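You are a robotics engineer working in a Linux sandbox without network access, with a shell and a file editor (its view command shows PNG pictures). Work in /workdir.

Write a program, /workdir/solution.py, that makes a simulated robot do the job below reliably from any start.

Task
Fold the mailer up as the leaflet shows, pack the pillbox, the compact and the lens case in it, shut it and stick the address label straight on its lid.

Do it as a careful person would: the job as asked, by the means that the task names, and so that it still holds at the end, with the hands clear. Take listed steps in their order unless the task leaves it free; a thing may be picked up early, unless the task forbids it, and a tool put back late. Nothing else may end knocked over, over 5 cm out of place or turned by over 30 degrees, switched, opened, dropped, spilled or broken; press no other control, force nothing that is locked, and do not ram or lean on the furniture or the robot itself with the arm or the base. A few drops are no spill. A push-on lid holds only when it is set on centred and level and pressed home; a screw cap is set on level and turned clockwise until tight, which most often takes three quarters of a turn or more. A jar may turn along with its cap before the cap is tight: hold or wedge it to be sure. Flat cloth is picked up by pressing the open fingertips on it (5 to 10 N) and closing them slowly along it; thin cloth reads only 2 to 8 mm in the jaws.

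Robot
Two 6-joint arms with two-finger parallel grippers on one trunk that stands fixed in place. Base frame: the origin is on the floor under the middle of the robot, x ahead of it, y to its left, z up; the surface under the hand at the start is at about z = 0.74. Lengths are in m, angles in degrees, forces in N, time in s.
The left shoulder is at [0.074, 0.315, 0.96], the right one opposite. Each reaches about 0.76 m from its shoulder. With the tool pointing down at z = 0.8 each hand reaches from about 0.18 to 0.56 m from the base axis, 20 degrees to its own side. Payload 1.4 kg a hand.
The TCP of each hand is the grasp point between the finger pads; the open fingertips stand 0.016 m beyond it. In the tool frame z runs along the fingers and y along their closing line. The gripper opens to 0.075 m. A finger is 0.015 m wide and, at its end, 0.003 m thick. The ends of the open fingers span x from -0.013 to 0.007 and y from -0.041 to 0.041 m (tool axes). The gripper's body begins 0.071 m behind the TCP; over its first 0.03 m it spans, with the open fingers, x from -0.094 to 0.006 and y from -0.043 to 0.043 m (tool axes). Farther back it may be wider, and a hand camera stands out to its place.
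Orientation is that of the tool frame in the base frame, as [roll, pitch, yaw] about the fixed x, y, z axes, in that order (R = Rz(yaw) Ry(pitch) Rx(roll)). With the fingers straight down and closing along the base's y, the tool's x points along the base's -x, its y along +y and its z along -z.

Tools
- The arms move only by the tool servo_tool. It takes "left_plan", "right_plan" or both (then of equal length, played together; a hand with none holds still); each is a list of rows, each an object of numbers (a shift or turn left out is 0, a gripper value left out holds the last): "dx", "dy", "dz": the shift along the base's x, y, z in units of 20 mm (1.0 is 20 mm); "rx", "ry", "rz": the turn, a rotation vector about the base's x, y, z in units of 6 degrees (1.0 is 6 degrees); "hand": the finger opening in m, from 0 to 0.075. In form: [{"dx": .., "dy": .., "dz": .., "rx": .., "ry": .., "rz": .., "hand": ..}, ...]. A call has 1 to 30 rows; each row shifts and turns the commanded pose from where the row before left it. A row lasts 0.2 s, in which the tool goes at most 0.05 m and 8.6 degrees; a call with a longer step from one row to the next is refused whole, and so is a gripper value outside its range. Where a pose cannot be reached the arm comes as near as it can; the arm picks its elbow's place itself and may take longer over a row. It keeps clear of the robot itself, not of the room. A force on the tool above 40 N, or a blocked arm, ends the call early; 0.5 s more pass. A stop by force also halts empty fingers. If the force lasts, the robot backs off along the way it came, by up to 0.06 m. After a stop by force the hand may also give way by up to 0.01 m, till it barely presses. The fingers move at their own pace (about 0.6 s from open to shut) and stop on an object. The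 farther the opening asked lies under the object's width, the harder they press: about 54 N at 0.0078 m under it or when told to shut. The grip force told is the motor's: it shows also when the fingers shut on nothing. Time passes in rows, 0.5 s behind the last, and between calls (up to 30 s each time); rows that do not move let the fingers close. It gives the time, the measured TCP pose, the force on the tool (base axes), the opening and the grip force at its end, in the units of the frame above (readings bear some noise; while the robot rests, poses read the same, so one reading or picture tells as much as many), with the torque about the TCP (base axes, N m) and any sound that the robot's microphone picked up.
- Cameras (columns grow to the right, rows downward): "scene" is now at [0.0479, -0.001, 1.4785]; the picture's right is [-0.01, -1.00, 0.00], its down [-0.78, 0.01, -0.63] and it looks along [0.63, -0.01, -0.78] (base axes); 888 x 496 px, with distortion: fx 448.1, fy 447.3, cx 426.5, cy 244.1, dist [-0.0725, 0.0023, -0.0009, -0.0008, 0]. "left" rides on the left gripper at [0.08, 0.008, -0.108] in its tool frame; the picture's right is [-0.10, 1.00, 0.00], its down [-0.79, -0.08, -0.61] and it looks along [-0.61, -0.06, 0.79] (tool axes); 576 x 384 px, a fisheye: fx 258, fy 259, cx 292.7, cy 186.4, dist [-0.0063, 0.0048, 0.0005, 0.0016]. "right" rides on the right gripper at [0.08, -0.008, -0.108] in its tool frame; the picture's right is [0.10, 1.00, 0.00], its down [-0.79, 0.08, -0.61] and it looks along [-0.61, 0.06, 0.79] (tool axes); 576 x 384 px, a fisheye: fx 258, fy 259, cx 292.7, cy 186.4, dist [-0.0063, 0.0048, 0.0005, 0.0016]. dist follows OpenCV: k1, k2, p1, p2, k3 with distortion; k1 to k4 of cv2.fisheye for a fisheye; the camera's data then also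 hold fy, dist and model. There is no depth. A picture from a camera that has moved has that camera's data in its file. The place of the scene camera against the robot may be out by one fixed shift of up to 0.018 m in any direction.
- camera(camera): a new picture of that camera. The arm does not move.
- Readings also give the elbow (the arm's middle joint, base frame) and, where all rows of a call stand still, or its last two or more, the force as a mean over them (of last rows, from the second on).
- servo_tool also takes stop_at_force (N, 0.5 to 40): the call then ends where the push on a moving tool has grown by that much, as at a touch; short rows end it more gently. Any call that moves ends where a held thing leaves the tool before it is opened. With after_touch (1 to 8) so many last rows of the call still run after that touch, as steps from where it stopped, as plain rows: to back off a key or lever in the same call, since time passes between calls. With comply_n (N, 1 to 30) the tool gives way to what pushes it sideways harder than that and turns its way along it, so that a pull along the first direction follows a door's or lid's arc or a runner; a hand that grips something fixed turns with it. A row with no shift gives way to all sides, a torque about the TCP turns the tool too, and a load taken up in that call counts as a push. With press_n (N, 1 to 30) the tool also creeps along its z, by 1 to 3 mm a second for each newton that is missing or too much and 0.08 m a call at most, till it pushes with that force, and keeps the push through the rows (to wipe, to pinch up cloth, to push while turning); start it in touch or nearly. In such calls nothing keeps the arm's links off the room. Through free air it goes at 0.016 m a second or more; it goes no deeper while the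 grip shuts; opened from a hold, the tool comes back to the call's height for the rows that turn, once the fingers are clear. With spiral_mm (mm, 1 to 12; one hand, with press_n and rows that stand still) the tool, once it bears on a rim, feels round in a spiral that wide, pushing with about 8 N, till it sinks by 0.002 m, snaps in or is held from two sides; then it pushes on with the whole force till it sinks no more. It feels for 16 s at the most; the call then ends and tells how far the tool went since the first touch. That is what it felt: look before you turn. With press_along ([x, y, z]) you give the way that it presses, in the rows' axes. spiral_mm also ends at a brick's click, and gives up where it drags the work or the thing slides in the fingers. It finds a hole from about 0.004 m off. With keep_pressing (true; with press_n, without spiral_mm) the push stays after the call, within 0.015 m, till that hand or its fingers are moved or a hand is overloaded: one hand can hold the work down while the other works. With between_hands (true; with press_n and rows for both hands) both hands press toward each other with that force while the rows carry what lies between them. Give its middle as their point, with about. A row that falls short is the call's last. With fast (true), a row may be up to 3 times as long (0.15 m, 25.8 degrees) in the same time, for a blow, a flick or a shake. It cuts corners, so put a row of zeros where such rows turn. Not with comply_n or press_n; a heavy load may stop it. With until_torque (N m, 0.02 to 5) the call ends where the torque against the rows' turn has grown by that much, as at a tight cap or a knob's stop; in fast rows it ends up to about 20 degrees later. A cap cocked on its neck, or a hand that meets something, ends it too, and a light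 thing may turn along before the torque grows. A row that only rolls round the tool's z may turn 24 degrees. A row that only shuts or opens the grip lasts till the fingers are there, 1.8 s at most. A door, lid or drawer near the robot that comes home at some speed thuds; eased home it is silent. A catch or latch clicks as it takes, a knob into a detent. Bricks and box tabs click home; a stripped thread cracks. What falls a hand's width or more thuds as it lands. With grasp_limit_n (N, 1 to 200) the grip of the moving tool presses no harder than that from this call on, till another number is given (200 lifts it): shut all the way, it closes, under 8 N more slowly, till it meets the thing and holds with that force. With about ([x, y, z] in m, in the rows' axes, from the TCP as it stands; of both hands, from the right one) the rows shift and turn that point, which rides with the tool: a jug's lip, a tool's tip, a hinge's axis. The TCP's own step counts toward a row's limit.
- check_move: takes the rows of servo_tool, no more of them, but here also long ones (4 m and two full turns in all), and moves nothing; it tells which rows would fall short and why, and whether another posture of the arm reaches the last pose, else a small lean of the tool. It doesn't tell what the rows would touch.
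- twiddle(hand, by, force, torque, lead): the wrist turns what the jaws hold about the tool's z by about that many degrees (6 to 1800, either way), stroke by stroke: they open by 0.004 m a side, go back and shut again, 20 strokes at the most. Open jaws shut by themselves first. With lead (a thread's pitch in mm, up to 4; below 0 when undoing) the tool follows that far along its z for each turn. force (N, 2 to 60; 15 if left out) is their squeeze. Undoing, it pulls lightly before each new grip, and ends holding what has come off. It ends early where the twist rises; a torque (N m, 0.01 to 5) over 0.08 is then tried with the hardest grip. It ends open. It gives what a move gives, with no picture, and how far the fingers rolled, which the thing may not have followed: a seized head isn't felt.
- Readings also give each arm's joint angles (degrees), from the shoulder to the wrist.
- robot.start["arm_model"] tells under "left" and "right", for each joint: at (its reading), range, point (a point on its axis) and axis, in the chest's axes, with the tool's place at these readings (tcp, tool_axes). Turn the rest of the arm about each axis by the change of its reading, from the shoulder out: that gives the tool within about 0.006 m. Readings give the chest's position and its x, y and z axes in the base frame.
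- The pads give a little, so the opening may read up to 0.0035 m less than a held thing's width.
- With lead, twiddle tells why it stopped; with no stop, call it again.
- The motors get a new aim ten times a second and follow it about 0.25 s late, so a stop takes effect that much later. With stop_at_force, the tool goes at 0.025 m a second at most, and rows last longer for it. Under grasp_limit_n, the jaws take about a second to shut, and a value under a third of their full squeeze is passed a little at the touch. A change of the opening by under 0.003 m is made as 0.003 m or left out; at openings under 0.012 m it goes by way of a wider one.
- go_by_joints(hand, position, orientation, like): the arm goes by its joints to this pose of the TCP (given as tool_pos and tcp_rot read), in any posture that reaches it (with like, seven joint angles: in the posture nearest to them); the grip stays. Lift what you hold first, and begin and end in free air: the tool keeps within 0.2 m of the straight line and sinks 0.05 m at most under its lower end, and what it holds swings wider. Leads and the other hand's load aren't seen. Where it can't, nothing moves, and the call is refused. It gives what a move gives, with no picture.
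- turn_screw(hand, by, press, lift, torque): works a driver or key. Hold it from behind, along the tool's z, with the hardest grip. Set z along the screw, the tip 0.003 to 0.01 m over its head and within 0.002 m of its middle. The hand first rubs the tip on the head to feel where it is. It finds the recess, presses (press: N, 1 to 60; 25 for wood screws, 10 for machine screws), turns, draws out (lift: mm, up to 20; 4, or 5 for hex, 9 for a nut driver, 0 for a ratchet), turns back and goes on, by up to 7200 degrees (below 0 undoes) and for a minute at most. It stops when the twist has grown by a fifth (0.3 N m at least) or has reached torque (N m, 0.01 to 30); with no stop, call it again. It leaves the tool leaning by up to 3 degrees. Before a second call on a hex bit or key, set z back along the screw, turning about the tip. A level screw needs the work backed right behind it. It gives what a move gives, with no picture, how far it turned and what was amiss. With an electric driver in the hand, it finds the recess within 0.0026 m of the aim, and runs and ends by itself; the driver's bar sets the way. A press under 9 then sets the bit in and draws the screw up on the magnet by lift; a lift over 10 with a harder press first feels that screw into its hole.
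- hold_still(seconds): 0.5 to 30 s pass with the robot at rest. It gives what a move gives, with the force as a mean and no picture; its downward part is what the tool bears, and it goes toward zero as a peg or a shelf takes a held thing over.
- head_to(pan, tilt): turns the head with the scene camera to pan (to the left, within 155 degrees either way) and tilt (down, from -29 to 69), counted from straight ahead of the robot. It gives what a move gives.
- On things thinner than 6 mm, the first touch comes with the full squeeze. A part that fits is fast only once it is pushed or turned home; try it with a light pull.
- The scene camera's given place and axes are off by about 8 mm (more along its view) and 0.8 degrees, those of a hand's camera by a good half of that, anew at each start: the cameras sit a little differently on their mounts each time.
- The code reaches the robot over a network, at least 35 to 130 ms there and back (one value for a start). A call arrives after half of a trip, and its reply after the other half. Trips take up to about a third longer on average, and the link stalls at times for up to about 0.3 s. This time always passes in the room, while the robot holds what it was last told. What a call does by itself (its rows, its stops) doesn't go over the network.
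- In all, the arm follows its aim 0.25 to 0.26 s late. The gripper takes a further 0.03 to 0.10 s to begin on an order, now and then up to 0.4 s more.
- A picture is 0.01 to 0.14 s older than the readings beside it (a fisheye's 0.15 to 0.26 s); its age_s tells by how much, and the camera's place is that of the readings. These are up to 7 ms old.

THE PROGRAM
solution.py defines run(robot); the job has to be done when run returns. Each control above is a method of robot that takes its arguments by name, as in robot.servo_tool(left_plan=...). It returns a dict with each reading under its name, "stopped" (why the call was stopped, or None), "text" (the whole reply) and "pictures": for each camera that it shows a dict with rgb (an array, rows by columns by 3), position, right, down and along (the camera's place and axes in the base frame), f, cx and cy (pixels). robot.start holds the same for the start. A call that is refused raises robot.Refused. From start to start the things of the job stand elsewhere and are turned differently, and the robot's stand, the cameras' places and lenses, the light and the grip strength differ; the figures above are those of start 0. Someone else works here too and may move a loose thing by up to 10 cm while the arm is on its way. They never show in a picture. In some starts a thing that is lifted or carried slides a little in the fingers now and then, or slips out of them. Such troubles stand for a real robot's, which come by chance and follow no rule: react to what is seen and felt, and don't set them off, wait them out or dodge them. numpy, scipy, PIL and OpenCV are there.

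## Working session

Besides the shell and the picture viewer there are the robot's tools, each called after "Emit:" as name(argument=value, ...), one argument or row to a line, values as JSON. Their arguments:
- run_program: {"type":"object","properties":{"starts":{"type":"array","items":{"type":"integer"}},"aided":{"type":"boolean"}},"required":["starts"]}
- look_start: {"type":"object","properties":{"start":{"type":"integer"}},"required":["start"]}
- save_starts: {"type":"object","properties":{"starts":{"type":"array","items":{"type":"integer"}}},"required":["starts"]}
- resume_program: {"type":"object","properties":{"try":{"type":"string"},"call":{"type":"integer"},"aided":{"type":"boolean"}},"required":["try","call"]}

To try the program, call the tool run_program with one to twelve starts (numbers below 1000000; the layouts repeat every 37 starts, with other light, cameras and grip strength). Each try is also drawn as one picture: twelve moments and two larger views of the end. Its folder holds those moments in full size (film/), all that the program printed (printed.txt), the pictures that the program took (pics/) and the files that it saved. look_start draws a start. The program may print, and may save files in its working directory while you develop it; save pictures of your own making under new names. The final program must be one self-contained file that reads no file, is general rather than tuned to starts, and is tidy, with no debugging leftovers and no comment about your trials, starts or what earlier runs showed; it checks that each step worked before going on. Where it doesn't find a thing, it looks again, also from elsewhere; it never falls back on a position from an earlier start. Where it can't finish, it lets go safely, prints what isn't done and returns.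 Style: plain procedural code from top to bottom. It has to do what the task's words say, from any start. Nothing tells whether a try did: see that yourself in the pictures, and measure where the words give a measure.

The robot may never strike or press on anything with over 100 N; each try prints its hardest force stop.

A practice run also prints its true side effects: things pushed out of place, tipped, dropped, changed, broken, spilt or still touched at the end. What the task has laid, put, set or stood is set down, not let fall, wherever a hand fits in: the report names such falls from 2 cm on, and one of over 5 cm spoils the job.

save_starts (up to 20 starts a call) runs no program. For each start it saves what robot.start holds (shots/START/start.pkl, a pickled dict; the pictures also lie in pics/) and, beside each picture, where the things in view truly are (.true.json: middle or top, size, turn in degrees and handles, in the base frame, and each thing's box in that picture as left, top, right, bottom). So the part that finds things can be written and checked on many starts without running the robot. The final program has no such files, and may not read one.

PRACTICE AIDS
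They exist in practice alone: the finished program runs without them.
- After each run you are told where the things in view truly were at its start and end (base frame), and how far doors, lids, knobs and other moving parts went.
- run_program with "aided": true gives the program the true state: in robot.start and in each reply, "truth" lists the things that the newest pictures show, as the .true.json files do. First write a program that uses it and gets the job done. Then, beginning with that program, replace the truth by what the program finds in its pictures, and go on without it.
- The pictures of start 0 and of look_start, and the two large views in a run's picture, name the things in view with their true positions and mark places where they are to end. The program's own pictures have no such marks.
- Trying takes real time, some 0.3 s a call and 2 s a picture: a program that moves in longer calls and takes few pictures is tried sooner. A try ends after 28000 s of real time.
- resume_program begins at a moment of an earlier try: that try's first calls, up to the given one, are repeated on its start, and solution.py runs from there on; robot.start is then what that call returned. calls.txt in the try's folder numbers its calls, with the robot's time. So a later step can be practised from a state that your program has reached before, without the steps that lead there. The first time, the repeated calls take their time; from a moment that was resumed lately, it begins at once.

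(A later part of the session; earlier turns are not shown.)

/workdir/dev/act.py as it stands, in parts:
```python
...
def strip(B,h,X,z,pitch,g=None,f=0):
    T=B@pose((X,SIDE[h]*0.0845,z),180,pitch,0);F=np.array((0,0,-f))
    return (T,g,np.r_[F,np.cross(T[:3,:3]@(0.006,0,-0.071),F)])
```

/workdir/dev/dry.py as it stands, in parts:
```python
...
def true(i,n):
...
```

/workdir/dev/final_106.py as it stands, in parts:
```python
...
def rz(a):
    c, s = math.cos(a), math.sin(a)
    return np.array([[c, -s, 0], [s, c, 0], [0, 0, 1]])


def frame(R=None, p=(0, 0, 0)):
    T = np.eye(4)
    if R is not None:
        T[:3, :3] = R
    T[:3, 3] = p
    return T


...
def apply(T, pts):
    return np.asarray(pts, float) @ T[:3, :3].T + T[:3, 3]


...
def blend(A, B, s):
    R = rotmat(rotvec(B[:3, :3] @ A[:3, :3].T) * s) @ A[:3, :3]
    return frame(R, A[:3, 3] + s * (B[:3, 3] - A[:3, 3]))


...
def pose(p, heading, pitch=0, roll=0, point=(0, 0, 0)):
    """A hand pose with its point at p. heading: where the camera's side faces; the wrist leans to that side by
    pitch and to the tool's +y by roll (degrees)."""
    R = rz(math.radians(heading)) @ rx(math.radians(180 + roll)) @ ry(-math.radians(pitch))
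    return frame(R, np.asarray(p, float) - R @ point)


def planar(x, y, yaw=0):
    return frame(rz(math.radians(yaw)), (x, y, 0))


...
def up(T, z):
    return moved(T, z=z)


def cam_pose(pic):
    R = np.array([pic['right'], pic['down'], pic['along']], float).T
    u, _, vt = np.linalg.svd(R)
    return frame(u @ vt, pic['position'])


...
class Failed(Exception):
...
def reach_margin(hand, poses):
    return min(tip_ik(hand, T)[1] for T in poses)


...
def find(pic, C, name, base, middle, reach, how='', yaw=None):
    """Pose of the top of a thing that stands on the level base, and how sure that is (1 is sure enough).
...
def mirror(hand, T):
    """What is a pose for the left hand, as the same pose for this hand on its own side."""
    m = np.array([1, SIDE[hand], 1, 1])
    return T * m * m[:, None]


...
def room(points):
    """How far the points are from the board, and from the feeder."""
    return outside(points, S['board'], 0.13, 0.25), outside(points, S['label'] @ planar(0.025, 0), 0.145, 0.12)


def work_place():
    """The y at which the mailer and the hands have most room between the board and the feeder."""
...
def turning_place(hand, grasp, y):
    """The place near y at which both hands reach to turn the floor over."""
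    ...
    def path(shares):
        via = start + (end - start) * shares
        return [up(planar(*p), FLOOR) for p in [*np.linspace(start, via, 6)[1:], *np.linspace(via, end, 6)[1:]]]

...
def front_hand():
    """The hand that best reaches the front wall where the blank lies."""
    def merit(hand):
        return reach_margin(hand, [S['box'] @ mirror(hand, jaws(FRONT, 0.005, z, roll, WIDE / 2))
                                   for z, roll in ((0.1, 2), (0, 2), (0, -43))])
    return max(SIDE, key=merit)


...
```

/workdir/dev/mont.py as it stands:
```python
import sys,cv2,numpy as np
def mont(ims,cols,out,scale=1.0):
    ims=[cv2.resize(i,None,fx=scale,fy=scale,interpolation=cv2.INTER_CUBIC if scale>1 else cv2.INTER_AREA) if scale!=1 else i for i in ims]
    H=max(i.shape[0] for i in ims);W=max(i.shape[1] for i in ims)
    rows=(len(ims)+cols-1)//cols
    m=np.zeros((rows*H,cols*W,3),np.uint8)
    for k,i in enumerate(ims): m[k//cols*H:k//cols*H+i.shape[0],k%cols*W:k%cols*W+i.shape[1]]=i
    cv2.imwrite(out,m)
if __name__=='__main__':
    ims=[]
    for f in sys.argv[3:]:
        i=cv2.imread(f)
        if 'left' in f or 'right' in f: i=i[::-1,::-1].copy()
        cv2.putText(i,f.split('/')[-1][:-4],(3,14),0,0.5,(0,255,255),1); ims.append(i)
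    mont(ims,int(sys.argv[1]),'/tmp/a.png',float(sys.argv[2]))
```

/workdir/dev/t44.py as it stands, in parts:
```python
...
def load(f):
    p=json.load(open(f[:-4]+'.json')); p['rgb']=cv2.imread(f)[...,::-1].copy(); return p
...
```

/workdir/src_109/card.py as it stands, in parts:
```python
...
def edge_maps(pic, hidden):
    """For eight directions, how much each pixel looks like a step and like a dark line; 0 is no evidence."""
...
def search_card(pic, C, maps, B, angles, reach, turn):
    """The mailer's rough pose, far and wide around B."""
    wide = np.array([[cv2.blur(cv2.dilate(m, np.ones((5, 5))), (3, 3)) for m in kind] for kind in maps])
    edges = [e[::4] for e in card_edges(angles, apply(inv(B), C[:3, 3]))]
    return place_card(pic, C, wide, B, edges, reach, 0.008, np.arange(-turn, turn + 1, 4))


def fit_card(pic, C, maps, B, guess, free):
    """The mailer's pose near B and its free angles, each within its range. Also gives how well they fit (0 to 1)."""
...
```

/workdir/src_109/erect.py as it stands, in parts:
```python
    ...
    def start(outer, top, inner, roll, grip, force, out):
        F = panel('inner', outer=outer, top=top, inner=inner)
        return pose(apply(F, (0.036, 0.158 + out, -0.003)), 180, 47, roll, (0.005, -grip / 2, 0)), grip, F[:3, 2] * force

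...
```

View /tmp/b.png

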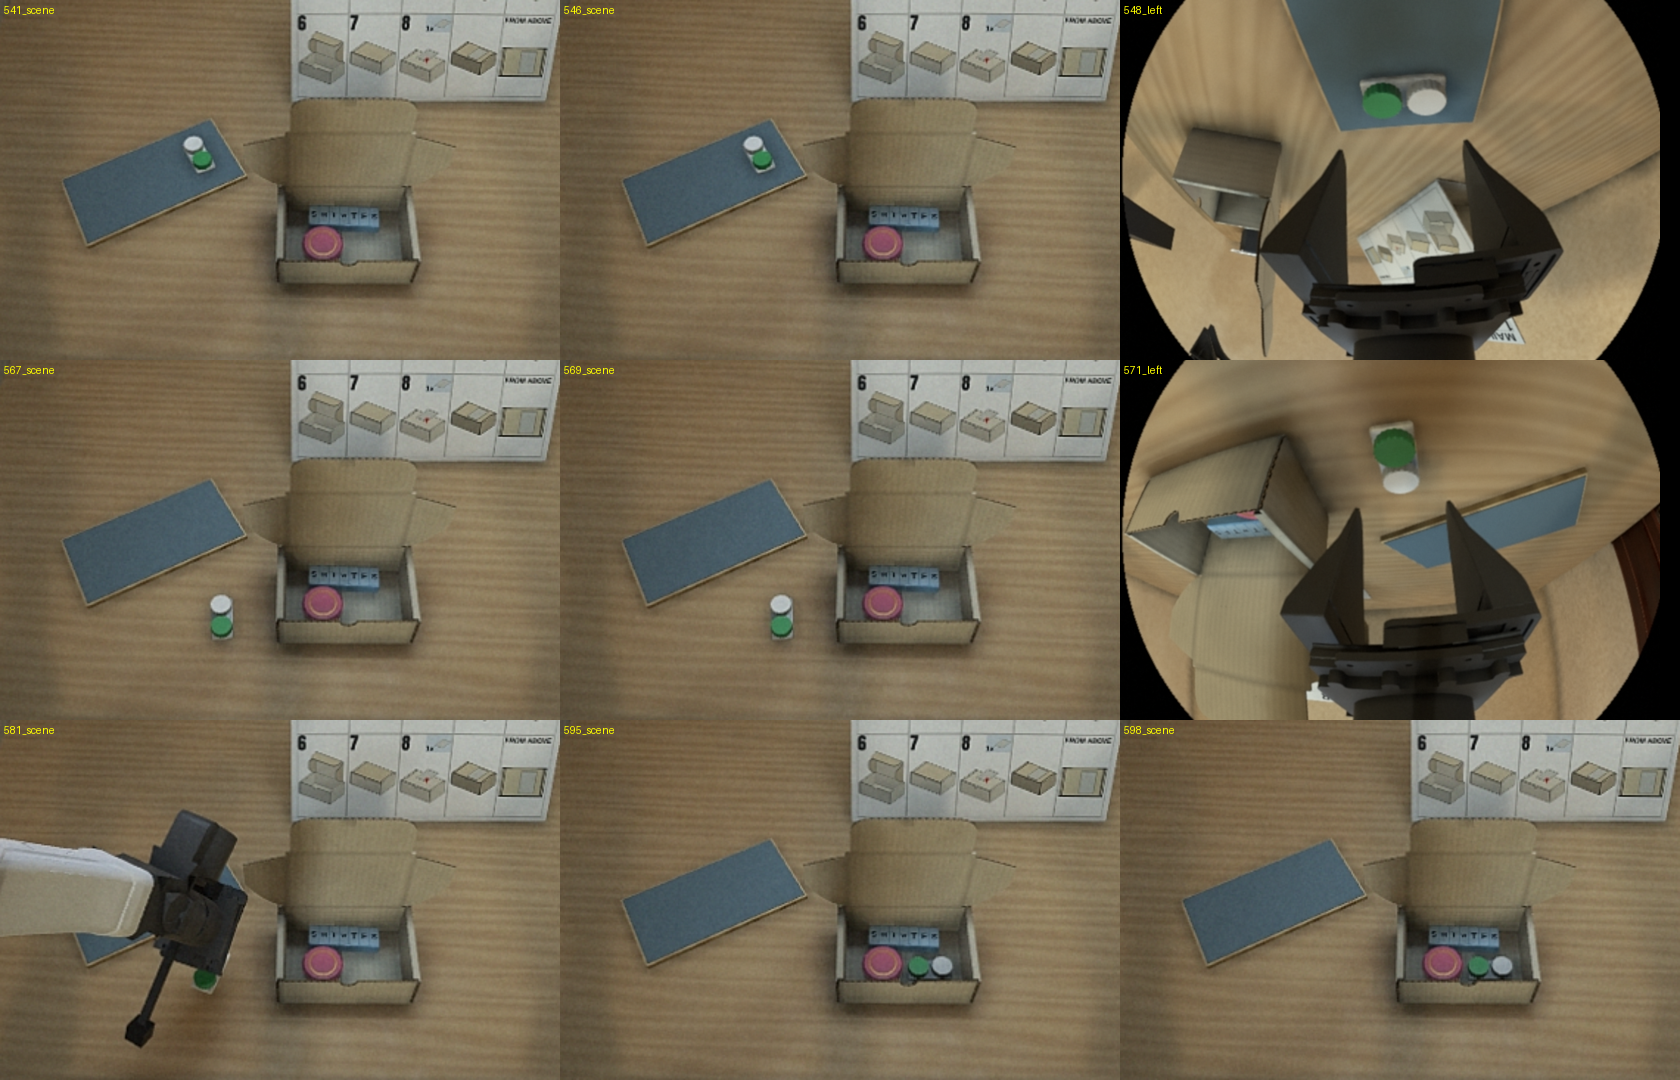

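```bash
cd /workdir && ls shots | tr '\n' ' '; cat > dev/feeder.py <<'E'
import sys,glob,json,math,importlib.util,numpy as np
spec=importlib.util.spec_from_file_location('s',sys.argv[1]); s=importlib.util.module_from_spec(spec); spec.loader.exec_module(s)
from itertools import product
S=s.S
lay={}
for f in glob.glob('/workdir/shots/*/pics/*.true.json'):
    n=int(f.split('/')[3])%37
    j=json.load(open(f))
    for t in (j if isinstance(j,list) else j.get('things',[])):
        if t['name'] in('address label','lost property board'): lay.setdefault(n,{})[t['name']]=t
for n in sorted(lay):
    L=lay[n]
    if len(L)<2: print(n,'?'); continue
    t=L['address label']; S['label']=s.frame(s.rz(math.radians(t['yaw']+90)),t['centre'])
    t=L['lost property board']; S['board']=s.frame(s.rz(math.radians(t['yaw'])),t['centre'])
    y=s.work_place(); out=[]
    for x in (0.39,0.41,0.43):
        S['box']=s.up(s.planar(x,y),s.FLOOR); out.append(s.front_hand()[0])
    g=s.pose((-0.1,0.04,0),90,38,-90)
    p=s.turning_place('left',g,y); B=s.up(s.planar(*p),s.FLOOR)
    P=[B@s.mirror('right',T) for T in (s.pose((0.092, 0.05, 0.002), 80, 42),s.ON_FLAT_TUCK,s.up(s.ON_FLAT_TUCK,.02),s.pose((0.2,0.25,0.04),110,40),s.pose((0,0.32,0.15),140,10))]
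    def clear(P):
        c=[]
        for A,Bb in zip(P,P[1:]):
            v=[]
            for k in np.linspace(0,1,15):
                T=s.blend(A,Bb,k)
                for q,r in ((s.apply(T,(0.085,0,-0.125)),0.018),(T[:3,3],0.003)):
                    v.append(max(s.room(q)[1],q[2]-0.815)-r)
            c.append(min(v))
        return np.round(np.array(c)*1000)
    print(n,'y %.3f'%y,out,'place',np.round(p,3),clear(P),'reach',[round(s.reach_margin('right',[B@s.mirror('right',T)]),2) for T in (s.up(s.ON_FLAT_TUCK,.02),s.up(s.ON_FLAT_TUCK,.07),s.pose((0.2,0.25,0.04),110,40),s.pose((0.2,0.25,0.09),110,40))])
E
python3 dev/feeder.py dev/final_106.py
```

```text
0 1 10 11 12 13 14 15 16 17 18 19 2 20 21 22 23 24 25 26 27 28 29 3 30 31 32 33 34 35 36 4 5 6 7 8 9 0 y 0.020 ['r', 'r', 'r'] place [0.365 0.02 ] [ 73.  85. -16. -10.] reach [0.33, 0.23, np.float64(0.88), np.float64(0.74)]
1 y -0.070 ['l', 'l', 'l'] place [ 0.35 -0.07] [149. 157. -12. -10.] reach [0.69, 0.63, np.float64(0.67), np.float64(0.57)]
2 ?
3 ?
4 ?
5 ?
6 y 0.070 ['r', 'r', 'r'] place [0.35 0.07] [ 64.  69. -18. -10.] reach [0.29, 0.19, np.float64(0.91), np.float64(0.89)]
7 ?
8 ?
9 ?
10 ?
11 y 0.000 ['r', 'l', 'r'] place [0.365 0.   ] [ 84.  84. -18. -10.] reach [0.4, 0.31, np.float64(0.85), np.float64(0.7)]
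12 y -0.020 ['l', 'l', 'l'] place [ 0.365 -0.02 ] [ 81.  90. -18. -10.] reach [0.46, 0.38, np.float64(0.8), np.float64(0.65)]
13 y 0.065 ['r', 'r', 'r'] place [0.365 0.05 ] [ 62.  67. -19. -10.] reach [0.17, 0.01, np.float64(0.9), np.float64(0.8)]
14 ?
15 y 0.000 ['r', 'l', 'r'] place [0.365 0.   ] [100. 138. -13. -10.] reach [0.4, 0.31, np.float64(0.85), np.float64(0.7)]
16 y -0.040 ['l', 'l', 'l'] place [ 0.365 -0.04 ] [147. 184.  -1.  -1.] reach [0.5, 0.42, np.float64(0.75), np.float64(0.6)]
17 ?
18 ?
19 ?
20 ?
21 y 0.000 ['r', 'l', 'r'] place [0.365 0.   ] [162. 199.  63.  26.] reach [0.4, 0.31, np.float64(0.85), np.float64(0.7)]
22 ?
23 y 0.000 ['r', 'l', 'r'] place [0.365 0.   ] [ 92. 145.  43.  16.] reach [0.4, 0.31, np.float64(0.85), np.float64(0.7)]
24 y -0.070 ['l', 'l', 'l'] place [ 0.35 -0.07] [134. 177.  51.  16.] reach [0.69, 0.63, np.float64(0.67), np.float64(0.57)]
25 ?
26 y 0.055 ['r', 'r', 'r'] place [0.365 0.05 ] [ 75.  91. -18. -10.] reach [0.17, 0.01, np.float64(0.9), np.float64(0.8)]
27 ?
28 y 0.025 ['r', 'r', 'r'] place [0.365 0.03 ] [103. 160.  28.  10.] reach [0.28, 0.17, np.float64(0.89), np.float64(0.77)]
29 ?
30 ?
31 y 0.045 ['r', 'r', 'r'] place [0.365 0.05 ] [105. 131. -14. -10.] reach [0.17, 0.01, np.float64(0.9), np.float64(0.8)]
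32 y -0.045 ['l', 'l', 'l'] place [ 0.365 -0.04 ] [145. 159. -12. -10.] reach [0.5, 0.42, np.float64(0.75), np.float64(0.6)]
33 y 0.060 ['r', 'r', 'r'] place [0.365 0.05 ] [ 82. 129. -13. -10.] reach [0.17, 0.01, np.float64(0.9), np.float64(0.8)]
34 y 0.000 ['r', 'l', 'r'] place [0.365 0.   ] [117. 157. -12. -10.] reach [0.4, 0.31, np.float64(0.85), np.float64(0.7)]
35 y 0.005 ['r', 'r', 'r'] place [0.365 0.01 ] [ 79.  88. -17. -10.] reach [0.37, 0.27, np.float64(0.87), np.float64(0.72)]
36 ?
```

```bash
cd /workdir && cat > solution.py <<'E'
def run(robot):
    print('\n'.join(l for l in robot.start['text'].split('\n') if l.strip() and not l.startswith(('chest','head')) and 'elbow' not in l and 'torque' not in l and 'joint angles' not in l))
    r = robot.camera(camera='scene')
    for t in r.get('truth', []):
        if t['name'] in ('mailer', 'mailer front wall', 'mailer back wall'):
            print({k: v for k, v in t.items() if k in ('name', 'centre', 'yaw', 'tilt', 'now')})
    robot.camera(camera='left'); robot.camera(camera='right')
E
cp solution.py dev/probe.py; grep -h " grasp " runs/10[0-5]_*/log.txt runs/09*_*/log.txt | awk '{print int($3)}' | sort -n | uniq -c
```

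```text
      1 -114
      2 -112
      5 -111
      8 -110
      8 -109
      3 -108
     11 -107
     14 -106
     19 -105
     14 -104
     17 -103
     15 -102
     23 -101
     17 -100
     21 -99
      9 -98
      6 -97
      7 -96
      2 -95
```

Emit:
resume_program(
  try="110_start1123",
  call=185,
  aided=true,
)

```text
start 1123: the program ran to its end; ended at 318 s after 3 calls; force stops 0; side effects: lp box front is still touched; picture: runs/114_start1123/film.png
truly, at the start (base frame, m): mailer middle [0.473, 0.079, 0.741], turned -87.0 degrees; pillbox middle [0.57, 0.447, 0.759], turned -88.0 degrees; mailer inside top [0.477, 0.079, 0.743], turned -87.0 degrees; compact middle [0.49, 0.444, 0.758], turned -88.0 degrees; lens case middle [0.41, 0.44, 0.758], turned -88.0 degrees; address label middle [0.503, -0.288, 0.815], turned -89.0 degrees; mailer right front ear middle [0.393, -0.035, 0.741], turned to -0.0 degrees (shut 90.0, open 0.0); mailer front wall middle [0.385, 0.074, 0.741], turned to 0.0 degrees (shut 90.0, open 0.0); mailer right outer wall middle [0.48, -0.041, 0.741], turned to -0.0 degrees (shut 90.0, open 0.0); mailer right wall top middle [0.482, -0.075, 0.741], turned to 0.0 degrees (shut 90.0, open 0.0); mailer right inner wall middle [0.483, -0.11, 0.741], turned to 0.0 degrees (shut 90.0, open 0.0); mailer left front ear middle [0.38, 0.184, 0.741], turned to -0.0 degrees (shut 90.0, open 0.0); mailer right back ear middle [0.566, -0.026, 0.741], turned to 0.0 degrees (shut 90.0, open 0.0); mailer left outer wall middle [0.466, 0.199, 0.741], turned to -0.0 degrees (shut 90.0, open 0.0); mailer back wall middle [0.561, 0.084, 0.741], turned to -0.0 degrees (shut 90.0, open 0.0); mailer left wall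 top middle [0.464, 0.234, 0.741], turned to 0.0 degrees (shut 90.0, open 0.0)
truly, at the end (base frame, m): mailer middle [0.38, 0.044, 0.746], turned -90.0 degrees; pillbox middle [0.57, 0.447, 0.759], turned -88.0 degrees; mailer inside top [0.384, 0.044, 0.747], turned -90.0 degrees; compact middle [0.49, 0.444, 0.758], turned -88.0 degrees; address label middle [0.503, -0.288, 0.815], turned -89.0 degrees; mailer front wall middle [0.316, 0.044, 0.78], turned to 71.0 degrees (shut 90.0, open 0.0); mailer left front ear middle [0.316, 0.154, 0.779], turned to 0.0 degrees (shut 90.0, open 0.0); mailer left outer wall middle [0.38, 0.164, 0.746], turned to 0.3 degrees (shut 90.0, open 0.0); mailer left wall top middle [0.38, 0.199, 0.746], turned to -0.1 degrees (shut 90.0, open 0.0); mailer back wall middle [0.45, 0.044, 0.77], turned to 69.0 degrees (shut 90.0, open 0.0); mailer right front ear middle [0.316, -0.066, 0.779], turned to 0.0 degrees (shut 90.0, open 0.0); mailer left back ear middle [0.449, 0.154, 0.769], turned to 0.4 degrees (shut 90.0, open 0.0); mailer left inner wall middle [0.38, 0.233, 0.746], turned to 0.0 degrees (shut 90.0, open 0.0); mailer lid middle [0.487, 0.044, 0.848], turned to -0.1 degrees (shut 90.0, open 0.0); mailer right outer wall middle [0.38, -0.076, 0.746], turned to 0.0 degrees (shut 90.0, open 0.0); mailer left lid wing middle [0.487, 0.144, 0.849], turned to 0.8 degrees (shut 90.0, open 0.0)
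truly, parts that move: mailer right front ear turns from 90 (shut) to 0 (open) degrees: -0 at the start, -0 to -0 on the way, 0 at the end; mailer front wall turns from 90 (shut) to 0 (open) degrees: 0 at the start, 0 to 74.7 on the way, 71 at the end; mailer right outer wall turns from 90 (shut) to 0 (open) degrees: -0 at the start, -0 to 0.6 on the way, 0 at the end; mailer right wall top turns from 90 (shut) to 0 (open) degrees: 0 at the start, -0.1 to 0 on the way, -0.1 at the end; mailer right inner wall turns from 90 (shut) to 0 (open) degrees: 0 at the start, 0 to 0.1 on the way, 0.1 at the end; mailer left front ear turns from 90 (shut) to 0 (open) degrees: -0 at the start, -0 to -0 on the way, 0 at the end; mailer right back ear turns from 90 (shut) to 0 (open) degrees: 0 at the start, 0 to 0.2 on the way, 0.2 at the end; mailer left outer wall turns from 90 (shut) to 0 (open) degrees: -0 at the start, -0 to 0.3 on the way, 0.3 at the end
t: 317.9
left_tool_pos: [0.3042, 0.0854, 0.8116]
left_tcp_rot: [163.1, 40.3, 79.7]
left_ft_force: [-0.1, -0.9, 4.0]
left_gripper_width: 0.0027
left_grip_force: 42.8
right_tool_pos: [0.293, -0.4026, 1.0417]
right_tcp_rot: [178.6, 23.8, 177.6]
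right_ft_force: [-2.5, 2.3, -3.5]
right_gripper_width: 0.0222
right_grip_force: 0.1
left joints allow a turn about the tool's z of: [60.0, -180.0]
stops so far: 1, the hardest at 40 N
{'name': 'mailer', 'centre': [0.38, 0.044, 0.746], 'yaw': -90.0, 'tilt': 4}
{'name': 'mailer front wall', 'centre': [0.316, 0.044, 0.78], 'now': 71.0}
{'name': 'mailer back wall', 'centre': [0.45, 0.044, 0.77], 'now': 69.0}
```

Emit:
resume_program(
  try="110_start1123",
  call=204,
  aided=true,
)

```text
start 1123: the program ran to its end; ended at 348 s after 3 calls; force stops 0; side effects: lp box front is still touched; picture: runs/115_start1123/film.png
truly, at the start (base frame, m): mailer middle [0.473, 0.079, 0.741], turned -87.0 degrees; pillbox middle [0.57, 0.447, 0.759], turned -88.0 degrees; mailer inside top [0.477, 0.079, 0.743], turned -87.0 degrees; compact middle [0.49, 0.444, 0.758], turned -88.0 degrees; lens case middle [0.41, 0.44, 0.758], turned -88.0 degrees; address label middle [0.503, -0.288, 0.815], turned -89.0 degrees; mailer right front ear middle [0.393, -0.035, 0.741], turned to -0.0 degrees (shut 90.0, open 0.0); mailer front wall middle [0.385, 0.074, 0.741], turned to 0.0 degrees (shut 90.0, open 0.0); mailer right outer wall middle [0.48, -0.041, 0.741], turned to -0.0 degrees (shut 90.0, open 0.0); mailer right wall top middle [0.482, -0.075, 0.741], turned to 0.0 degrees (shut 90.0, open 0.0); mailer right inner wall middle [0.483, -0.11, 0.741], turned to 0.0 degrees (shut 90.0, open 0.0); mailer left front ear middle [0.38, 0.184, 0.741], turned to -0.0 degrees (shut 90.0, open 0.0); mailer right back ear middle [0.566, -0.026, 0.741], turned to 0.0 degrees (shut 90.0, open 0.0); mailer left outer wall middle [0.466, 0.199, 0.741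], turned to -0.0 degrees (shut 90.0, open 0.0); mailer back wall middle [0.561, 0.084, 0.741], turned to -0.0 degrees (shut 90.0, open 0.0); mailer left wall top middle [0.464, 0.234, 0.741], turned to 0.0 degrees (shut 90.0, open 0.0)
truly, at the end (base frame, m): mailer middle [0.407, 0.054, 0.741], turned -92.0 degrees; pillbox middle [0.57, 0.447, 0.759], turned -88.0 degrees; mailer inside top [0.411, 0.054, 0.743], turned -92.0 degrees; compact middle [0.49, 0.444, 0.758], turned -88.0 degrees; lens case middle [0.41, 0.44, 0.758], turned -88.0 degrees; address label middle [0.503, -0.288, 0.815], turned -89.0 degrees; mailer front wall middle [0.348, 0.056, 0.773], turned to 86.5 degrees (shut 90.0, open 0.0); mailer right front ear middle [0.344, -0.054, 0.772], turned to 0.0 degrees (shut 90.0, open 0.0); mailer right outer wall middle [0.402, -0.066, 0.742], turned to 0.0 degrees (shut 90.0, open 0.0); mailer right wall top middle [0.4, -0.101, 0.742], turned to -0.1 degrees (shut 90.0, open 0.0); mailer back wall middle [0.474, 0.051, 0.771], turned to 69.2 degrees (shut 90.0, open 0.0); mailer right back ear middle [0.469, -0.059, 0.77], turned to 0.2 degrees (shut 90.0, open 0.0); mailer left front ear middle [0.353, 0.166, 0.772], turned to 0.0 degrees (shut 90.0, open 0.0); mailer right inner wall middle [0.399, -0.135, 0.742], turned to 0.0 degrees (shut 90.0, open 0.0); mailer right lid wing middle [0.501, -0.05, 0.852], turned to 0.4 degrees (shut 90.0, open 0.0); mailer lid middle [0.505, 0.05, 0.852], turned to -0.3 degrees (shut 90.0, open 0.0)
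truly, parts that move: mailer right front ear turns from 90 (shut) to 0 (open) degrees: -0 at the start, -0 to -0 on the way, 0 at the end; mailer front wall turns from 90 (shut) to 0 (open) degrees: 0 at the start, 0 to 86.5 on the way, 86.5 at the end; mailer right outer wall turns from 90 (shut) to 0 (open) degrees: -0 at the start, -0 to -0 on the way, 0 at the end; mailer right wall top turns from 90 (shut) to 0 (open) degrees: 0 at the start, -0.1 to 0 on the way, -0.1 at the end; mailer right inner wall turns from 90 (shut) to 0 (open) degrees: 0 at the start, 0 to 0.1 on the way, 0 at the end; mailer left front ear turns from 90 (shut) to 0 (open) degrees: -0 at the start, -0 to -0 on the way, 0 at the end; mailer right back ear turns from 90 (shut) to 0 (open) degrees: 0 at the start, 0 to 0.2 on the way, 0.2 at the end; mailer left outer wall turns from 90 (shut) to 0 (open) degrees: -0 at the start, -0 to 0.3 on the way, 0 at the end
t: 348.1
left_tool_pos: [0.2957, 0.3967, 1.0448]
left_tcp_rot: [-176.1, 25.4, -176.8]
left_ft_force: [-3.1, -1.8, -4.2]
left_mean force: [-3.03, -2.84, -4.81]
left_gripper_width: 0.0226
left_grip_force: 0.0
right_tool_pos: [0.3406, 0.0105, 0.812]
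right_tcp_rot: [-179.2, 41.6, -91.8]
right_ft_force: [-6.5, -4.8, 10.9]
right_mean force: [-6.48, -4.76, 11.72]
right_gripper_width: 0.0023
right_grip_force: 60.2
right joints allow a turn about the tool's z of: [160.0, -80.0]
stops so far: 1, the hardest at 40 N
{'name': 'mailer', 'centre': [0.407, 0.054, 0.741], 'yaw': -92.0, 'tilt': 0}
{'name': 'mailer front wall', 'centre': [0.348, 0.056, 0.773], 'now': 86.5}
{'name': 'mailer back wall', 'centre': [0.474, 0.051, 0.771], 'now': 69.2}
```

```bash
cd /workdir && cp dev/final_106.py solution.py; grep -h "gripped lens" runs/10[0-8]_*/log.txt runs/111_*/log.txt runs/09*_*/log.txt | awk '{print $5,$7}' | sort -n | uniq -c | tr '\n' ';'; echo; grep -h "gripped comp" runs/10[0-8]_*/log.txt runs/111_*/log.txt runs/09*_*/log.txt | awk '{print $4,$6}' | sort -n | uniq -c | tr '\n' ';'; echo; grep -h -A1 " down " runs/108_*/log.txt; grep -n go_by runs/109_start1177/calls.txt | head -2; awk 'NR>1{printf "%s/%.1f/%s  ", $1,$2-p,substr($4,1,3)} {p=$2}' runs/109_start1177/calls.txt | tr -s ' ' '\n' | tail -125 | head -60 | tr '\n' ' '; python3 - <<'E'
from PIL import Image
a=Image.open('runs/110_start1130/pics/548_left.png').crop((230,55,370,145)).resize((840,540),Image.LANCZOS)
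b=Image.open('runs/110_start1130/pics/571_left.png').crop((230,55,370,145)).resize((840,540),Image.LANCZOS)
W=Image.new('RGB',(1680,540)); W.paste(a,(0,0)); W.paste(b,(840,0)); W.save('/tmp/b.png')
E
```

```text
      1 0.0 True;      1 0.0004 True;      1 0.0223 True;      1 0.0244 True;      1 0.0245 True;      1 0.0261 True;      1 0.0273 True;      5 0.029 True;     15 0.0291 True;     11 0.0292 True;     12 0.0293 True;      3 0.0294 True;      1 0.0295 True;      1 0.0597 False;      1 0.06 False;      2 0.0611 False;      1 0.0612 False;      1 0.0613 False;      1 0.0619 False;
      3 0.0542 True;      3 0.0544 True;      5 0.0545 True;      3 0.0546 True;      3 0.0547 True;      5 0.0548 True;     12 0.0549 True;      9 0.055 True;      6 0.0551 True;      3 0.0552 True;
455/786 down [-0.2  0.3  1.9]
456/788 gripped pillbox 0.0318 26 True
--
491/842 down [ 0.1 -0.2  2.9]
492/844 gripped compact 0.055 26 True
--
550/919 down [2.  1.1 5.6]
551/921 gripped lens case 0.0612 32 False
--
574/952 down [ 1.5 -1.   0.9]
575/955 gripped lens case 0.0293 26 True
--
483/820 down [3.7 0.1 6.1]
484/823 gripped pillbox 0.0317 26 True
--
521/876 down [ 0.3 -0.   0. ]
522/878 gripped compact 0.0548 26 True
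--
555/923 down [0.7 0.4 3.1]
556/926 gripped lens case 0.0245 26 True
--
489/834 down [-0.6  1.1 -1.1]
490/836 gripped pillbox 0.0316 26 True
--
525/889 down [0.9 0.9 1.4]
526/892 gripped compact 0.0548 26 True
--
562/939 down [2.  0.2 4.2]
563/941 gripped lens case 0.0611 26 False
--
588/975 down [ 2.7 -0.1  0.5]
589/978 gripped lens case 0.0293 26 True
424:424 802.9 s go_by_joints
430:430 810.5 s go_by_joints
421/1.4/ser 422/0.8/ser 423/1.4/ser 424/0.8/go_ 425/1.0/ser 426/1.2/ser 427/1.4/ser 428/0.7/ser 429/2.4/ser 430/0.9/go_ 431/2.7/ser 432/0.1/cam 433/1.7/ser 434/0.0/cam 435/0.9/cam 436/0.3/cam 437/5.1/ser 438/1.0/ser 439/1.0/ser 440/0.1/cam 441/1.6/ser 442/1.0/ser 443/1.0/ser 444/1.0/ser 445/1.0/ser 446/1.4/ser 447/1.0/ser 448/1.0/ser 449/1.2/ser 450/1.4/ser 451/0.8/ser 452/1.4/ser 453/0.8/go_ 454/1.2/ser 455/1.2/ser 456/1.4/ser 457/0.7/ser 458/2.4/ser 459/0.9/go_ 460/2.7/ser 461/0.1/cam 462/1.6/ser 463/0.1/cam 464/1.0/cam 465/0.3/cam 466/5.1/ser 467/1.0/ser 468/1.0/ser 469/0.1/cam 470/1.6/ser 471/1.0/ser 472/1.0/ser 473/1.0/ser 474/1.0/ser 475/1.6/ser 476/1.3/ser 477/1.2/ser 478/1.4/ser 479/0.7/ser 480/1.4/ser 
```

View /tmp/b.png

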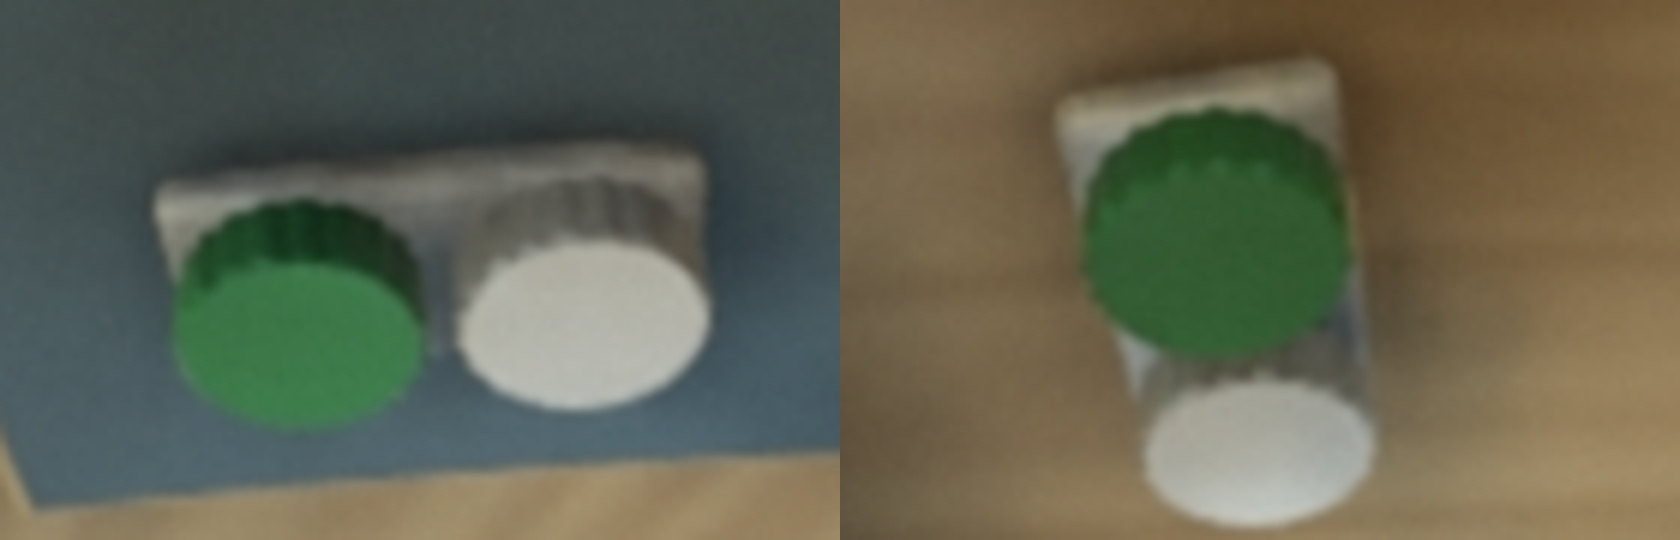

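```bash
cd /workdir && cat > dev/inbox.py <<'E'
import sys,glob,json,math,importlib.util,numpy as np
from PIL import Image, ImageDraw
spec=importlib.util.spec_from_file_location('s',sys.argv[1]); s=importlib.util.module_from_spec(spec); spec.loader.exec_module(s)
def load(f):
    p=json.load(open(f[:-3]+'json')); p['rgb']=np.array(Image.open(f).convert('RGB')); return p
f=sorted(glob.glob('runs/109_start1174/pics/*_scene.png'))[-1]
p=load(f); C=s.cam_pose(p)
T,sure=s.find(p,C,'compact',s.TABLE+s.CARD,(0.42,0),0.15,' in the mailer'); print(f,T[:3,3],sure)
W=Image.new('RGB',(1500,560))
W.paste(Image.open(f).crop((330,150,530,320)).resize((660,560),Image.LANCZOS),(0,0))
g=sorted(glob.glob('runs/109_start1174/pics/*_left.png'))[-1]
W.paste(Image.open(g).resize((840,560)),(660,0)); W.save('/tmp/b.png')
E
python3 dev/inbox.py dev/final_106.py; cat dev/inside.py; grep -h " packed " runs/10[0-8]_*/log.txt runs/111_*/log.txt runs/09*_*/log.txt | awk '{print $3, ($3=="lens"? $5:$4)}' | sort -k1,1 -k2n | awk '{a[$1]=a[$1]" "$2} END{for(k in a) print k, substr(a[k],1,120)}'
```

```text
runs/109_start1174/pics/702_scene.png [0.416 0.061 0.76 ] 0.9577929973602295
import sys,glob,cv2,os
sys.path.append('/workdir/dev')
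from mont import mont
ims=[]
for p in sys.argv[1:]:
  for d in sorted(glob.glob('/workdir/runs/%s*'%p)):
    fs=sorted(glob.glob(d+'/pics/*.png'),key=lambda f:int(os.path.basename(f).split('_')[0]))
    k=max(i for i,f in enumerate(fs) if f.endswith('left.png'))
    r=[i for i,f in enumerate(fs) if f.endswith('right.png') and i>k]
    f=fs[r[0]-5] if r else fs[-1]
    i=cv2.imread(f)[190:370,300:580].copy()
    i=cv2.resize(i,None,fx=1.7,fy=1.7,interpolation=cv2.INTER_CUBIC)
    cv2.putText(i,os.path.basename(d)+' '+os.path.basename(f),(3,16),0,0.6,(0,255,255),1);ims.append(i)
mont(ims,min(4,len(ims)),'/tmp/a.png',1.0)
pillbox  1.81 2.01 2.07 2.09 2.10 2.11 2.16 2.21 2.24 2.25 2.28 2.33 2.35 2.35 2.40 2.46 2.47 2.53 2.53 2.56 2.57 2.57 2.57 2.59
compact  1.37 1.56 1.69 1.77 1.77 1.81 1.83 1.85 1.87 1.90 1.90 1.94 1.99 2.00 2.01 2.03 2.07 2.07 2.12 2.12 2.14 2.16 2.16 2.18
lens  1.08 1.26 1.29 1.39 1.45 1.45 1.54 1.56 1.56 1.58 1.61 1.62 1.62 1.63 1.64 1.65 1.67 1.71 1.76 1.78 1.91 2.87 2.96 2.96
```

View /tmp/b.png

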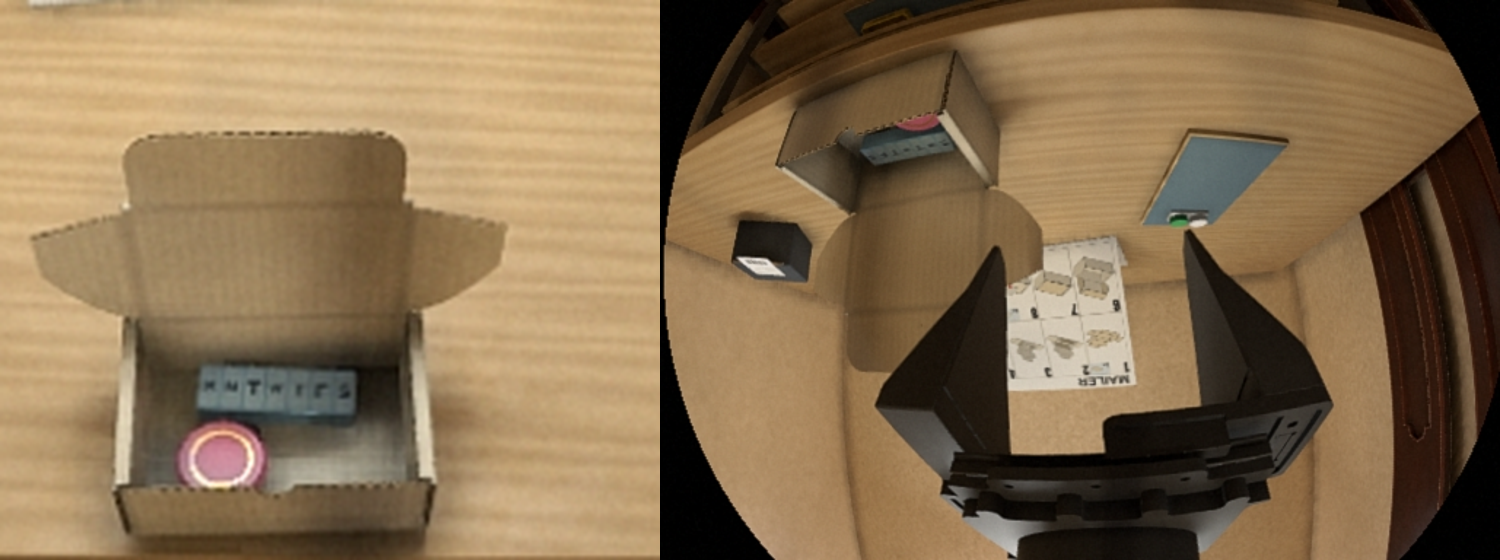

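```bash
cd /workdir && sed -n 80,140p src/card.py; cat > dev/inbox.py <<'E'
import sys,glob,json,math,os,pickle,importlib.util,numpy as np
from PIL import Image
from multiprocessing import Pool
spec=importlib.util.spec_from_file_location('s',sys.argv[1]); s=importlib.util.module_from_spec(spec); spec.loader.exec_module(s)
def load(f):
    p=json.load(open(f[:-3]+'json')); p['rgb']=np.array(Image.open(f).convert('RGB')); return p
A={k:90 for k in s.PANELS if not any(w in k for w in ('lid','tuck','wing','floor'))}
def one(d):
    fs=sorted(glob.glob(d+'/pics/*.png'),key=lambda f:int(os.path.basename(f).split('_')[0]))
    L=[i for i,f in enumerate(fs) if f.endswith('left.png') and int(os.path.basename(f).split('_')[0])>300]
    if not L: return d,None
    out=[]
    R=[i for i,f in enumerate(fs) if f.endswith('right.png') and i>L[-1]]
    for f in [fs[L[0]-1]]+([fs[L[-1]+3]] if R else []):
        p=load(f); C=s.cam_pose(p); maps=s.edge_maps(p,np.zeros(p['rgb'].shape[:2],np.uint8))
        B=s.search_card(p,C,maps,s.frame(None,(0.42,0,s.FLOOR)),A,0.12,16); B,_,q=s.fit_card(p,C,maps,B,A,{})
        out.append([round(s.find(p,C,n,s.TABLE+s.CARD,B[:2,3],0.06,' in the mailer')[1],2) for n in s.PACKING])
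        out.append([round(s.find(p,C,n,s.TABLE+0.01,(0.5,0.42),0.27)[1],2) for n in s.PACKING])
    return d,out
if __name__=='__main__':
    ds=sorted(d for r in sys.argv[2:] for d in glob.glob('runs/%s_*'%r))
    with Pool(os.cpu_count()) as P:
        print('in mailer absent | board present | in mailer present | board absent')
        for d,o in P.imap(one,ds): print(d[5:],o)
E
nproc; time python3 dev/inbox.py dev/final_106.py 106 107 109 110
```

```text
        line = np.maximum(c * c * xx + 2 * c * s * xy + s * s * yy, 0)
        maps[:, k] = step / (step + 0.06) - 0.22, line / (line + 0.05) - 0.15
    return maps * (hidden == 0)


def evidence(pic, maps, X, edges, shifts=np.zeros((1, 3))):
    """How well each edge is borne out, with the mailer at X in the camera's axes and moved by each of the shifts."""
    P, along, cut, _ = edges
    at = lens(pic, apply(X, P))
    d = lens(pic, apply(X, P + along * 0.004)) - at
    length = np.linalg.norm(d, axis=1)
    # Edges that fall on each other in the picture share their evidence.
    pairs = cKDTree(at).query_pairs(3.0, output_type='ndarray').T
    near = np.exp(-((at[pairs[0]] - at[pairs[1]]) ** 2).sum(1) / 2.9)
    crowd = length + sum(np.bincount(a, near * length[b], len(at)) for a, b in (pairs, pairs[::-1]))
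    way = np.round(np.arctan2(d[:, 0], -d[:, 1]) * 8 / math.pi).astype(int) % 8
    height, width = maps.shape[2:]
    uv = np.clip(lens(pic, apply(X, P + shifts[:, None])), 0, (width - 1, height - 1)).astype(np.float32)
    uv[..., 1] += way * height
    step, line = (sample(m.reshape(-1, width), uv) for m in maps)
    return (cut * line + (1 - cut) * step) * length / np.maximum(crowd, 3.0)


def place_card(pic, C, maps, B, edges, reach, step, turns):
    """The best pose on a grid around B."""
    line = np.arange(-reach, reach + step / 2, step)
    shifts = np.array([(x, y, 0) for x in line for y in line])
    scores = np.array([evidence(pic, maps, inv(C) @ B @ planar(0, 0, a), edges, shifts).sum(1) for a in turns])
    i, j = np.unravel_index(scores.argmax(), scores.shape)
    return B @ planar(0, 0, turns[i]) @ frame(None, shifts[j])


def search_card(pic, C, maps, B, angles, reach, turn):
    """The mailer's rough pose, far and wide around B."""
    wide = np.array([[cv2.blur(cv2.dilate(m, np.ones((5, 5))), (3, 3)) for m in kind] for kind in maps])
    edges = [e[::4] for e in card_edges(angles, apply(inv(B), C[:3, 3]))]
    return place_card(pic, C, wide, B, edges, reach, 0.008, np.arange(-turn, turn + 1, 4))


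def fit_card(pic, C, maps, B, guess, free):
    """The mailer's pose near B and its free angles, each within its range. Also gives how well they fit (0 to 1)."""
    angles = dict(guess)

    def edges():
        return card_edges(angles, apply(inv(B), C[:3, 3]))

    def scan(name, values):
        scores = []
        for angles[name] in values:
            scores.append(evidence(pic, maps, inv(C) @ B, edges()).sum() - 0.02 * abs(angles[name] - guess.get(name, 0)))
        angles[name] = float(values[np.argmax(scores)])

    B = place_card(pic, C, maps, B, [e[::2] for e in edges()], 0.016, 0.002, np.arange(-7, 7.1, 1))
    for size in (1, 1, 0.5, 0.2) if len(free) > 1 else (1, 0.5, 0.2):
        for name in sorted(free, key=NAMES.index):
            low, high = free[name]
            near = np.clip(angles.get(name, 0) + size * np.arange(-5, 5.1), low, high)
            scan(name, np.arange(low, high + 1, 1.5) if size == 1 else near)
        B = place_card(pic, C, maps, B, edges(), 0.004 * size, 0.001 * size, np.arange(-3, 4) * 0.5 * size)
    found = evidence(pic, maps, inv(C) @ B, edges())[0]
    return B, angles, found.sum() / (np.count_nonzero(found) + 40) / 0.33
2
in mailer absent | board present | in mailer present | board absent
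106_start1134 [[0.0, 0.0, 0.0], [1.44, 3.42, 1.99], [3.34, 1.95, 3.24], [0.68, 0.06, 0.32]]
106_start1135 [[0.0, 0.0, 0.0], [1.41, 3.2, 2.07], [3.09, 2.13, 3.17], [0.63, 0.07, 0.28]]
106_start1136 [[0.0, 0.0, 0.0], [1.41, 3.38, 2.14], [3.31, 2.25, 3.13], [0.62, 0.12, 0.38]]
106_start1137 [[0.0, 0.0, 0.0], [1.24, 3.11, 2.0], [2.34, 1.68, 2.9], [0.65, 0.05, 0.33]]
106_start1138 [[0.0, 0.01, 0.0], [1.29, 3.24, 2.03], [3.05, 1.99, 3.13], [0.62, 0.02, 0.51]]
106_start1139 [[0.0, 0.01, 0.0], [1.4, 3.25, 2.06], [3.13, 2.04, 3.12], [0.64, 0.02, 0.33]]
106_start1140 [[0.0, 0.0, 0.0], [1.51, 3.32, 2.07], [1.55, 2.46, 3.04], [0.7, 0.06, 0.32]]
106_start1141 [[0.0, 0.0, 0.0], [1.47, 3.39, 2.07], [2.5, 2.16, 3.32], [0.66, 0.14, 0.38]]
106_start1142 [[0.0, 0.0, 0.0], [1.3, 3.24, 2.05], [1.76, 1.82, 3.09], [0.66, 0.09, 0.28]]
106_start1143 [[0.0, 0.0, 0.0], [1.32, 3.28, 2.0], [2.65, 1.56, 2.6], [0.66, 0.01, 0.39]]
106_start1144 [[0.02, 0.0, 0.0], [1.35, 3.25, 2.18], [2.33, 2.16, 3.16], [0.64, 0.04, 0.37]]
106_start1145 [[0.0, 0.01, 0.0], [1.23, 3.27, 1.91], [1.64, 2.06, 3.12], [0.64, 0.07, 0.4]]
107_start1110 [[0.0, 0.01, 0.0], [1.31, 3.35, 2.08], [2.55, 2.05, 3.11], [0.64, 0.13, 0.33]]
107_start1111 [[0.0, 0.0, 0.0], [1.36, 3.36, 2.1], [2.57, 1.72, 3.16], [0.62, 0.08, 0.32]]
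107_start1113 [[0.0, 0.0, 0.0], [1.27, 3.27, 2.15], [2.52, 2.17, 3.01], [0.67, 0.02, 0.36]]
107_start1114 [[0.0, 0.0, 0.0], [1.54, 3.32, 2.09], [3.07, 1.69, 3.34], [0.71, 0.05, 0.32]]
107_start1115 [[0.0, 0.0, 0.0], [1.41, 3.32, 1.99], [2.81, 1.98, 3.13], [0.66, 0.08, 0.22]]
107_start1116 [[0.03, 0.0, 0.0], [1.29, 3.62, 2.14], [3.09, 1.7, 3.2], [0.66, 0.87, 0.39]]
107_start1117 [[0.0, 0.0, 0.0], [1.45, 3.33, 1.95], [1.46, 1.82, 3.19], [0.66, 0.06, 0.28]]
107_start1118 [[0.0, 0.0, 0.0], [1.35, 3.18, 2.23], [3.05, 1.38, 3.18], [0.73, 0.05, 0.37]]
107_start1119 [[0.0, 0.0, 0.0], [1.3, 3.45, 2.15], [2.91, 2.32, 3.05], [0.69, 0.08, 0.21]]
107_start1120 [[0.0, 0.01, 0.0], [1.14, 3.38, 2.04], [2.1, 2.07, 3.05], [0.63, 0.19, 0.34]]
107_start1133 [[0.0, 0.0, 0.0], [1.32, 3.24, 2.05], [3.24, 1.83, 3.05], [0.64, 0.01, 0.47]]
107_start1146 [[0.0, 0.0, 0.0], [1.33, 3.34, 2.04], [3.09, 2.14, 2.99], [0.65, 0.06, 0.29]]
109_start1112 [[0.0, 0.0, 0.0], [1.24, 3.29, 2.13], [2.0, 1.63, 2.79], [0.65, 0.09, 0.31]]
109_start1121 [[0.0, 0.0, 0.0], [1.28, 3.22, 1.93], [2.2, 1.77, 2.89], [0.64, 0.07, 0.32]]
109_start1122 [[0.0, 0.0, 0.0], [1.28, 3.36, 2.11], [2.73, 2.03, 3.07], [0.67, 0.02, 0.25]]
109_start1125 [[0.0, 0.01, 0.0], [1.27, 3.3, 2.03]]
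109_start1128 [[0.0, 0.01, 0.0], [1.25, 3.15, 2.05]]
109_start1131 [[0.0, 0.0, 0.0], [1.42, 3.47, 2.04], [3.22, 2.01, 3.15], [0.65, 0.05, 0.23]]
109_start1154 [[0.0, 0.0, 0.0], [1.56, 3.45, 2.01], [2.09, 1.54, 3.29], [0.7, 0.06, 0.33]]
109_start1155 [[0.01, 0.0, 0.0], [1.29, 3.34, 2.15], [3.2, 1.8, 3.09], [0.66, 0.15, 0.42]]
109_start1174 [[0.01, 0.02, 0.0], [1.29, 3.23, 2.06]]
109_start1177 [[0.0, 0.0, 0.0], [1.55, 3.33, 2.04]]
109_start1180 [[0.0, 0.0, 0.0], [1.26, 3.4, 1.92], [3.1, 1.84, 2.96], [0.63, 0.04, 0.39]]
109_start1183 [[0.0, 0.0, 0.0], [1.33, 3.3, 2.04], [2.53, 2.2, 3.12], [0.66, 0.07, 0.34]]
110_start1123 None
110_start1124 [[0.0, 0.01, 0.0], [1.31, 3.39, 2.15], [2.99, 1.97, 3.09], [0.67, 0.01, 0.3]]
110_start1126 [[0.0, 0.0, 0.0], [1.24, 3.12, 2.16], [2.69, 1.69, 3.21], [0.66, 0.09, 0.29]]
110_start1127 [[0.0, 0.0, 0.0], [1.51, 3.45, 2.09], [2.41, 1.8, 3.24], [0.74, 0.04, 0.32]]
110_start1129 [[0.0, 0.0, 0.0], [1.24, 3.35, 2.16], [3.24, 2.01, 3.12], [0.66, 0.06, 0.3]]
110_start1130 [[0.0, 0.0, 0.0], [1.36, 3.29, 2.17], [2.8, 2.37, 2.92], [0.63, 0.14, 0.38]]
110_start1132 [[0.0, 0.0, 0.0], [1.34, 3.18, 2.01], [3.24, 1.92, 3.22], [0.72, 0.02, 0.59]]
110_start1149 [[0.0, 0.0, 0.0], [1.26, 3.38, 2.11], [2.38, 1.72, 3.11], [0.67, 0.05, 0.36]]
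110_start1158 [[0.0, 0.0, 0.0], [1.4, 3.16, 2.08], [1.57, 1.51, 2.7], [0.69, 0.14, 0.32]]
110_start1159 [[0.0, 0.0, 0.0], [1.41, 3.15, 2.24], [2.63, 1.93, 3.23], [0.73, 0.03, 0.33]]
110_start1162 [[0.0, 0.0, 0.0], [1.21, 3.35, 2.0], [2.64, 1.72, 2.97], [0.62, 0.03, 0.38]]
110_start1165 [[0.0, 0.0, 0.0], [1.43, 3.22, 2.06], [1.71, 2.15, 3.19], [0.64, 0.06, 0.32]]
real	1m11.395s
user	2m17.160s
sys	0m0.962s
```

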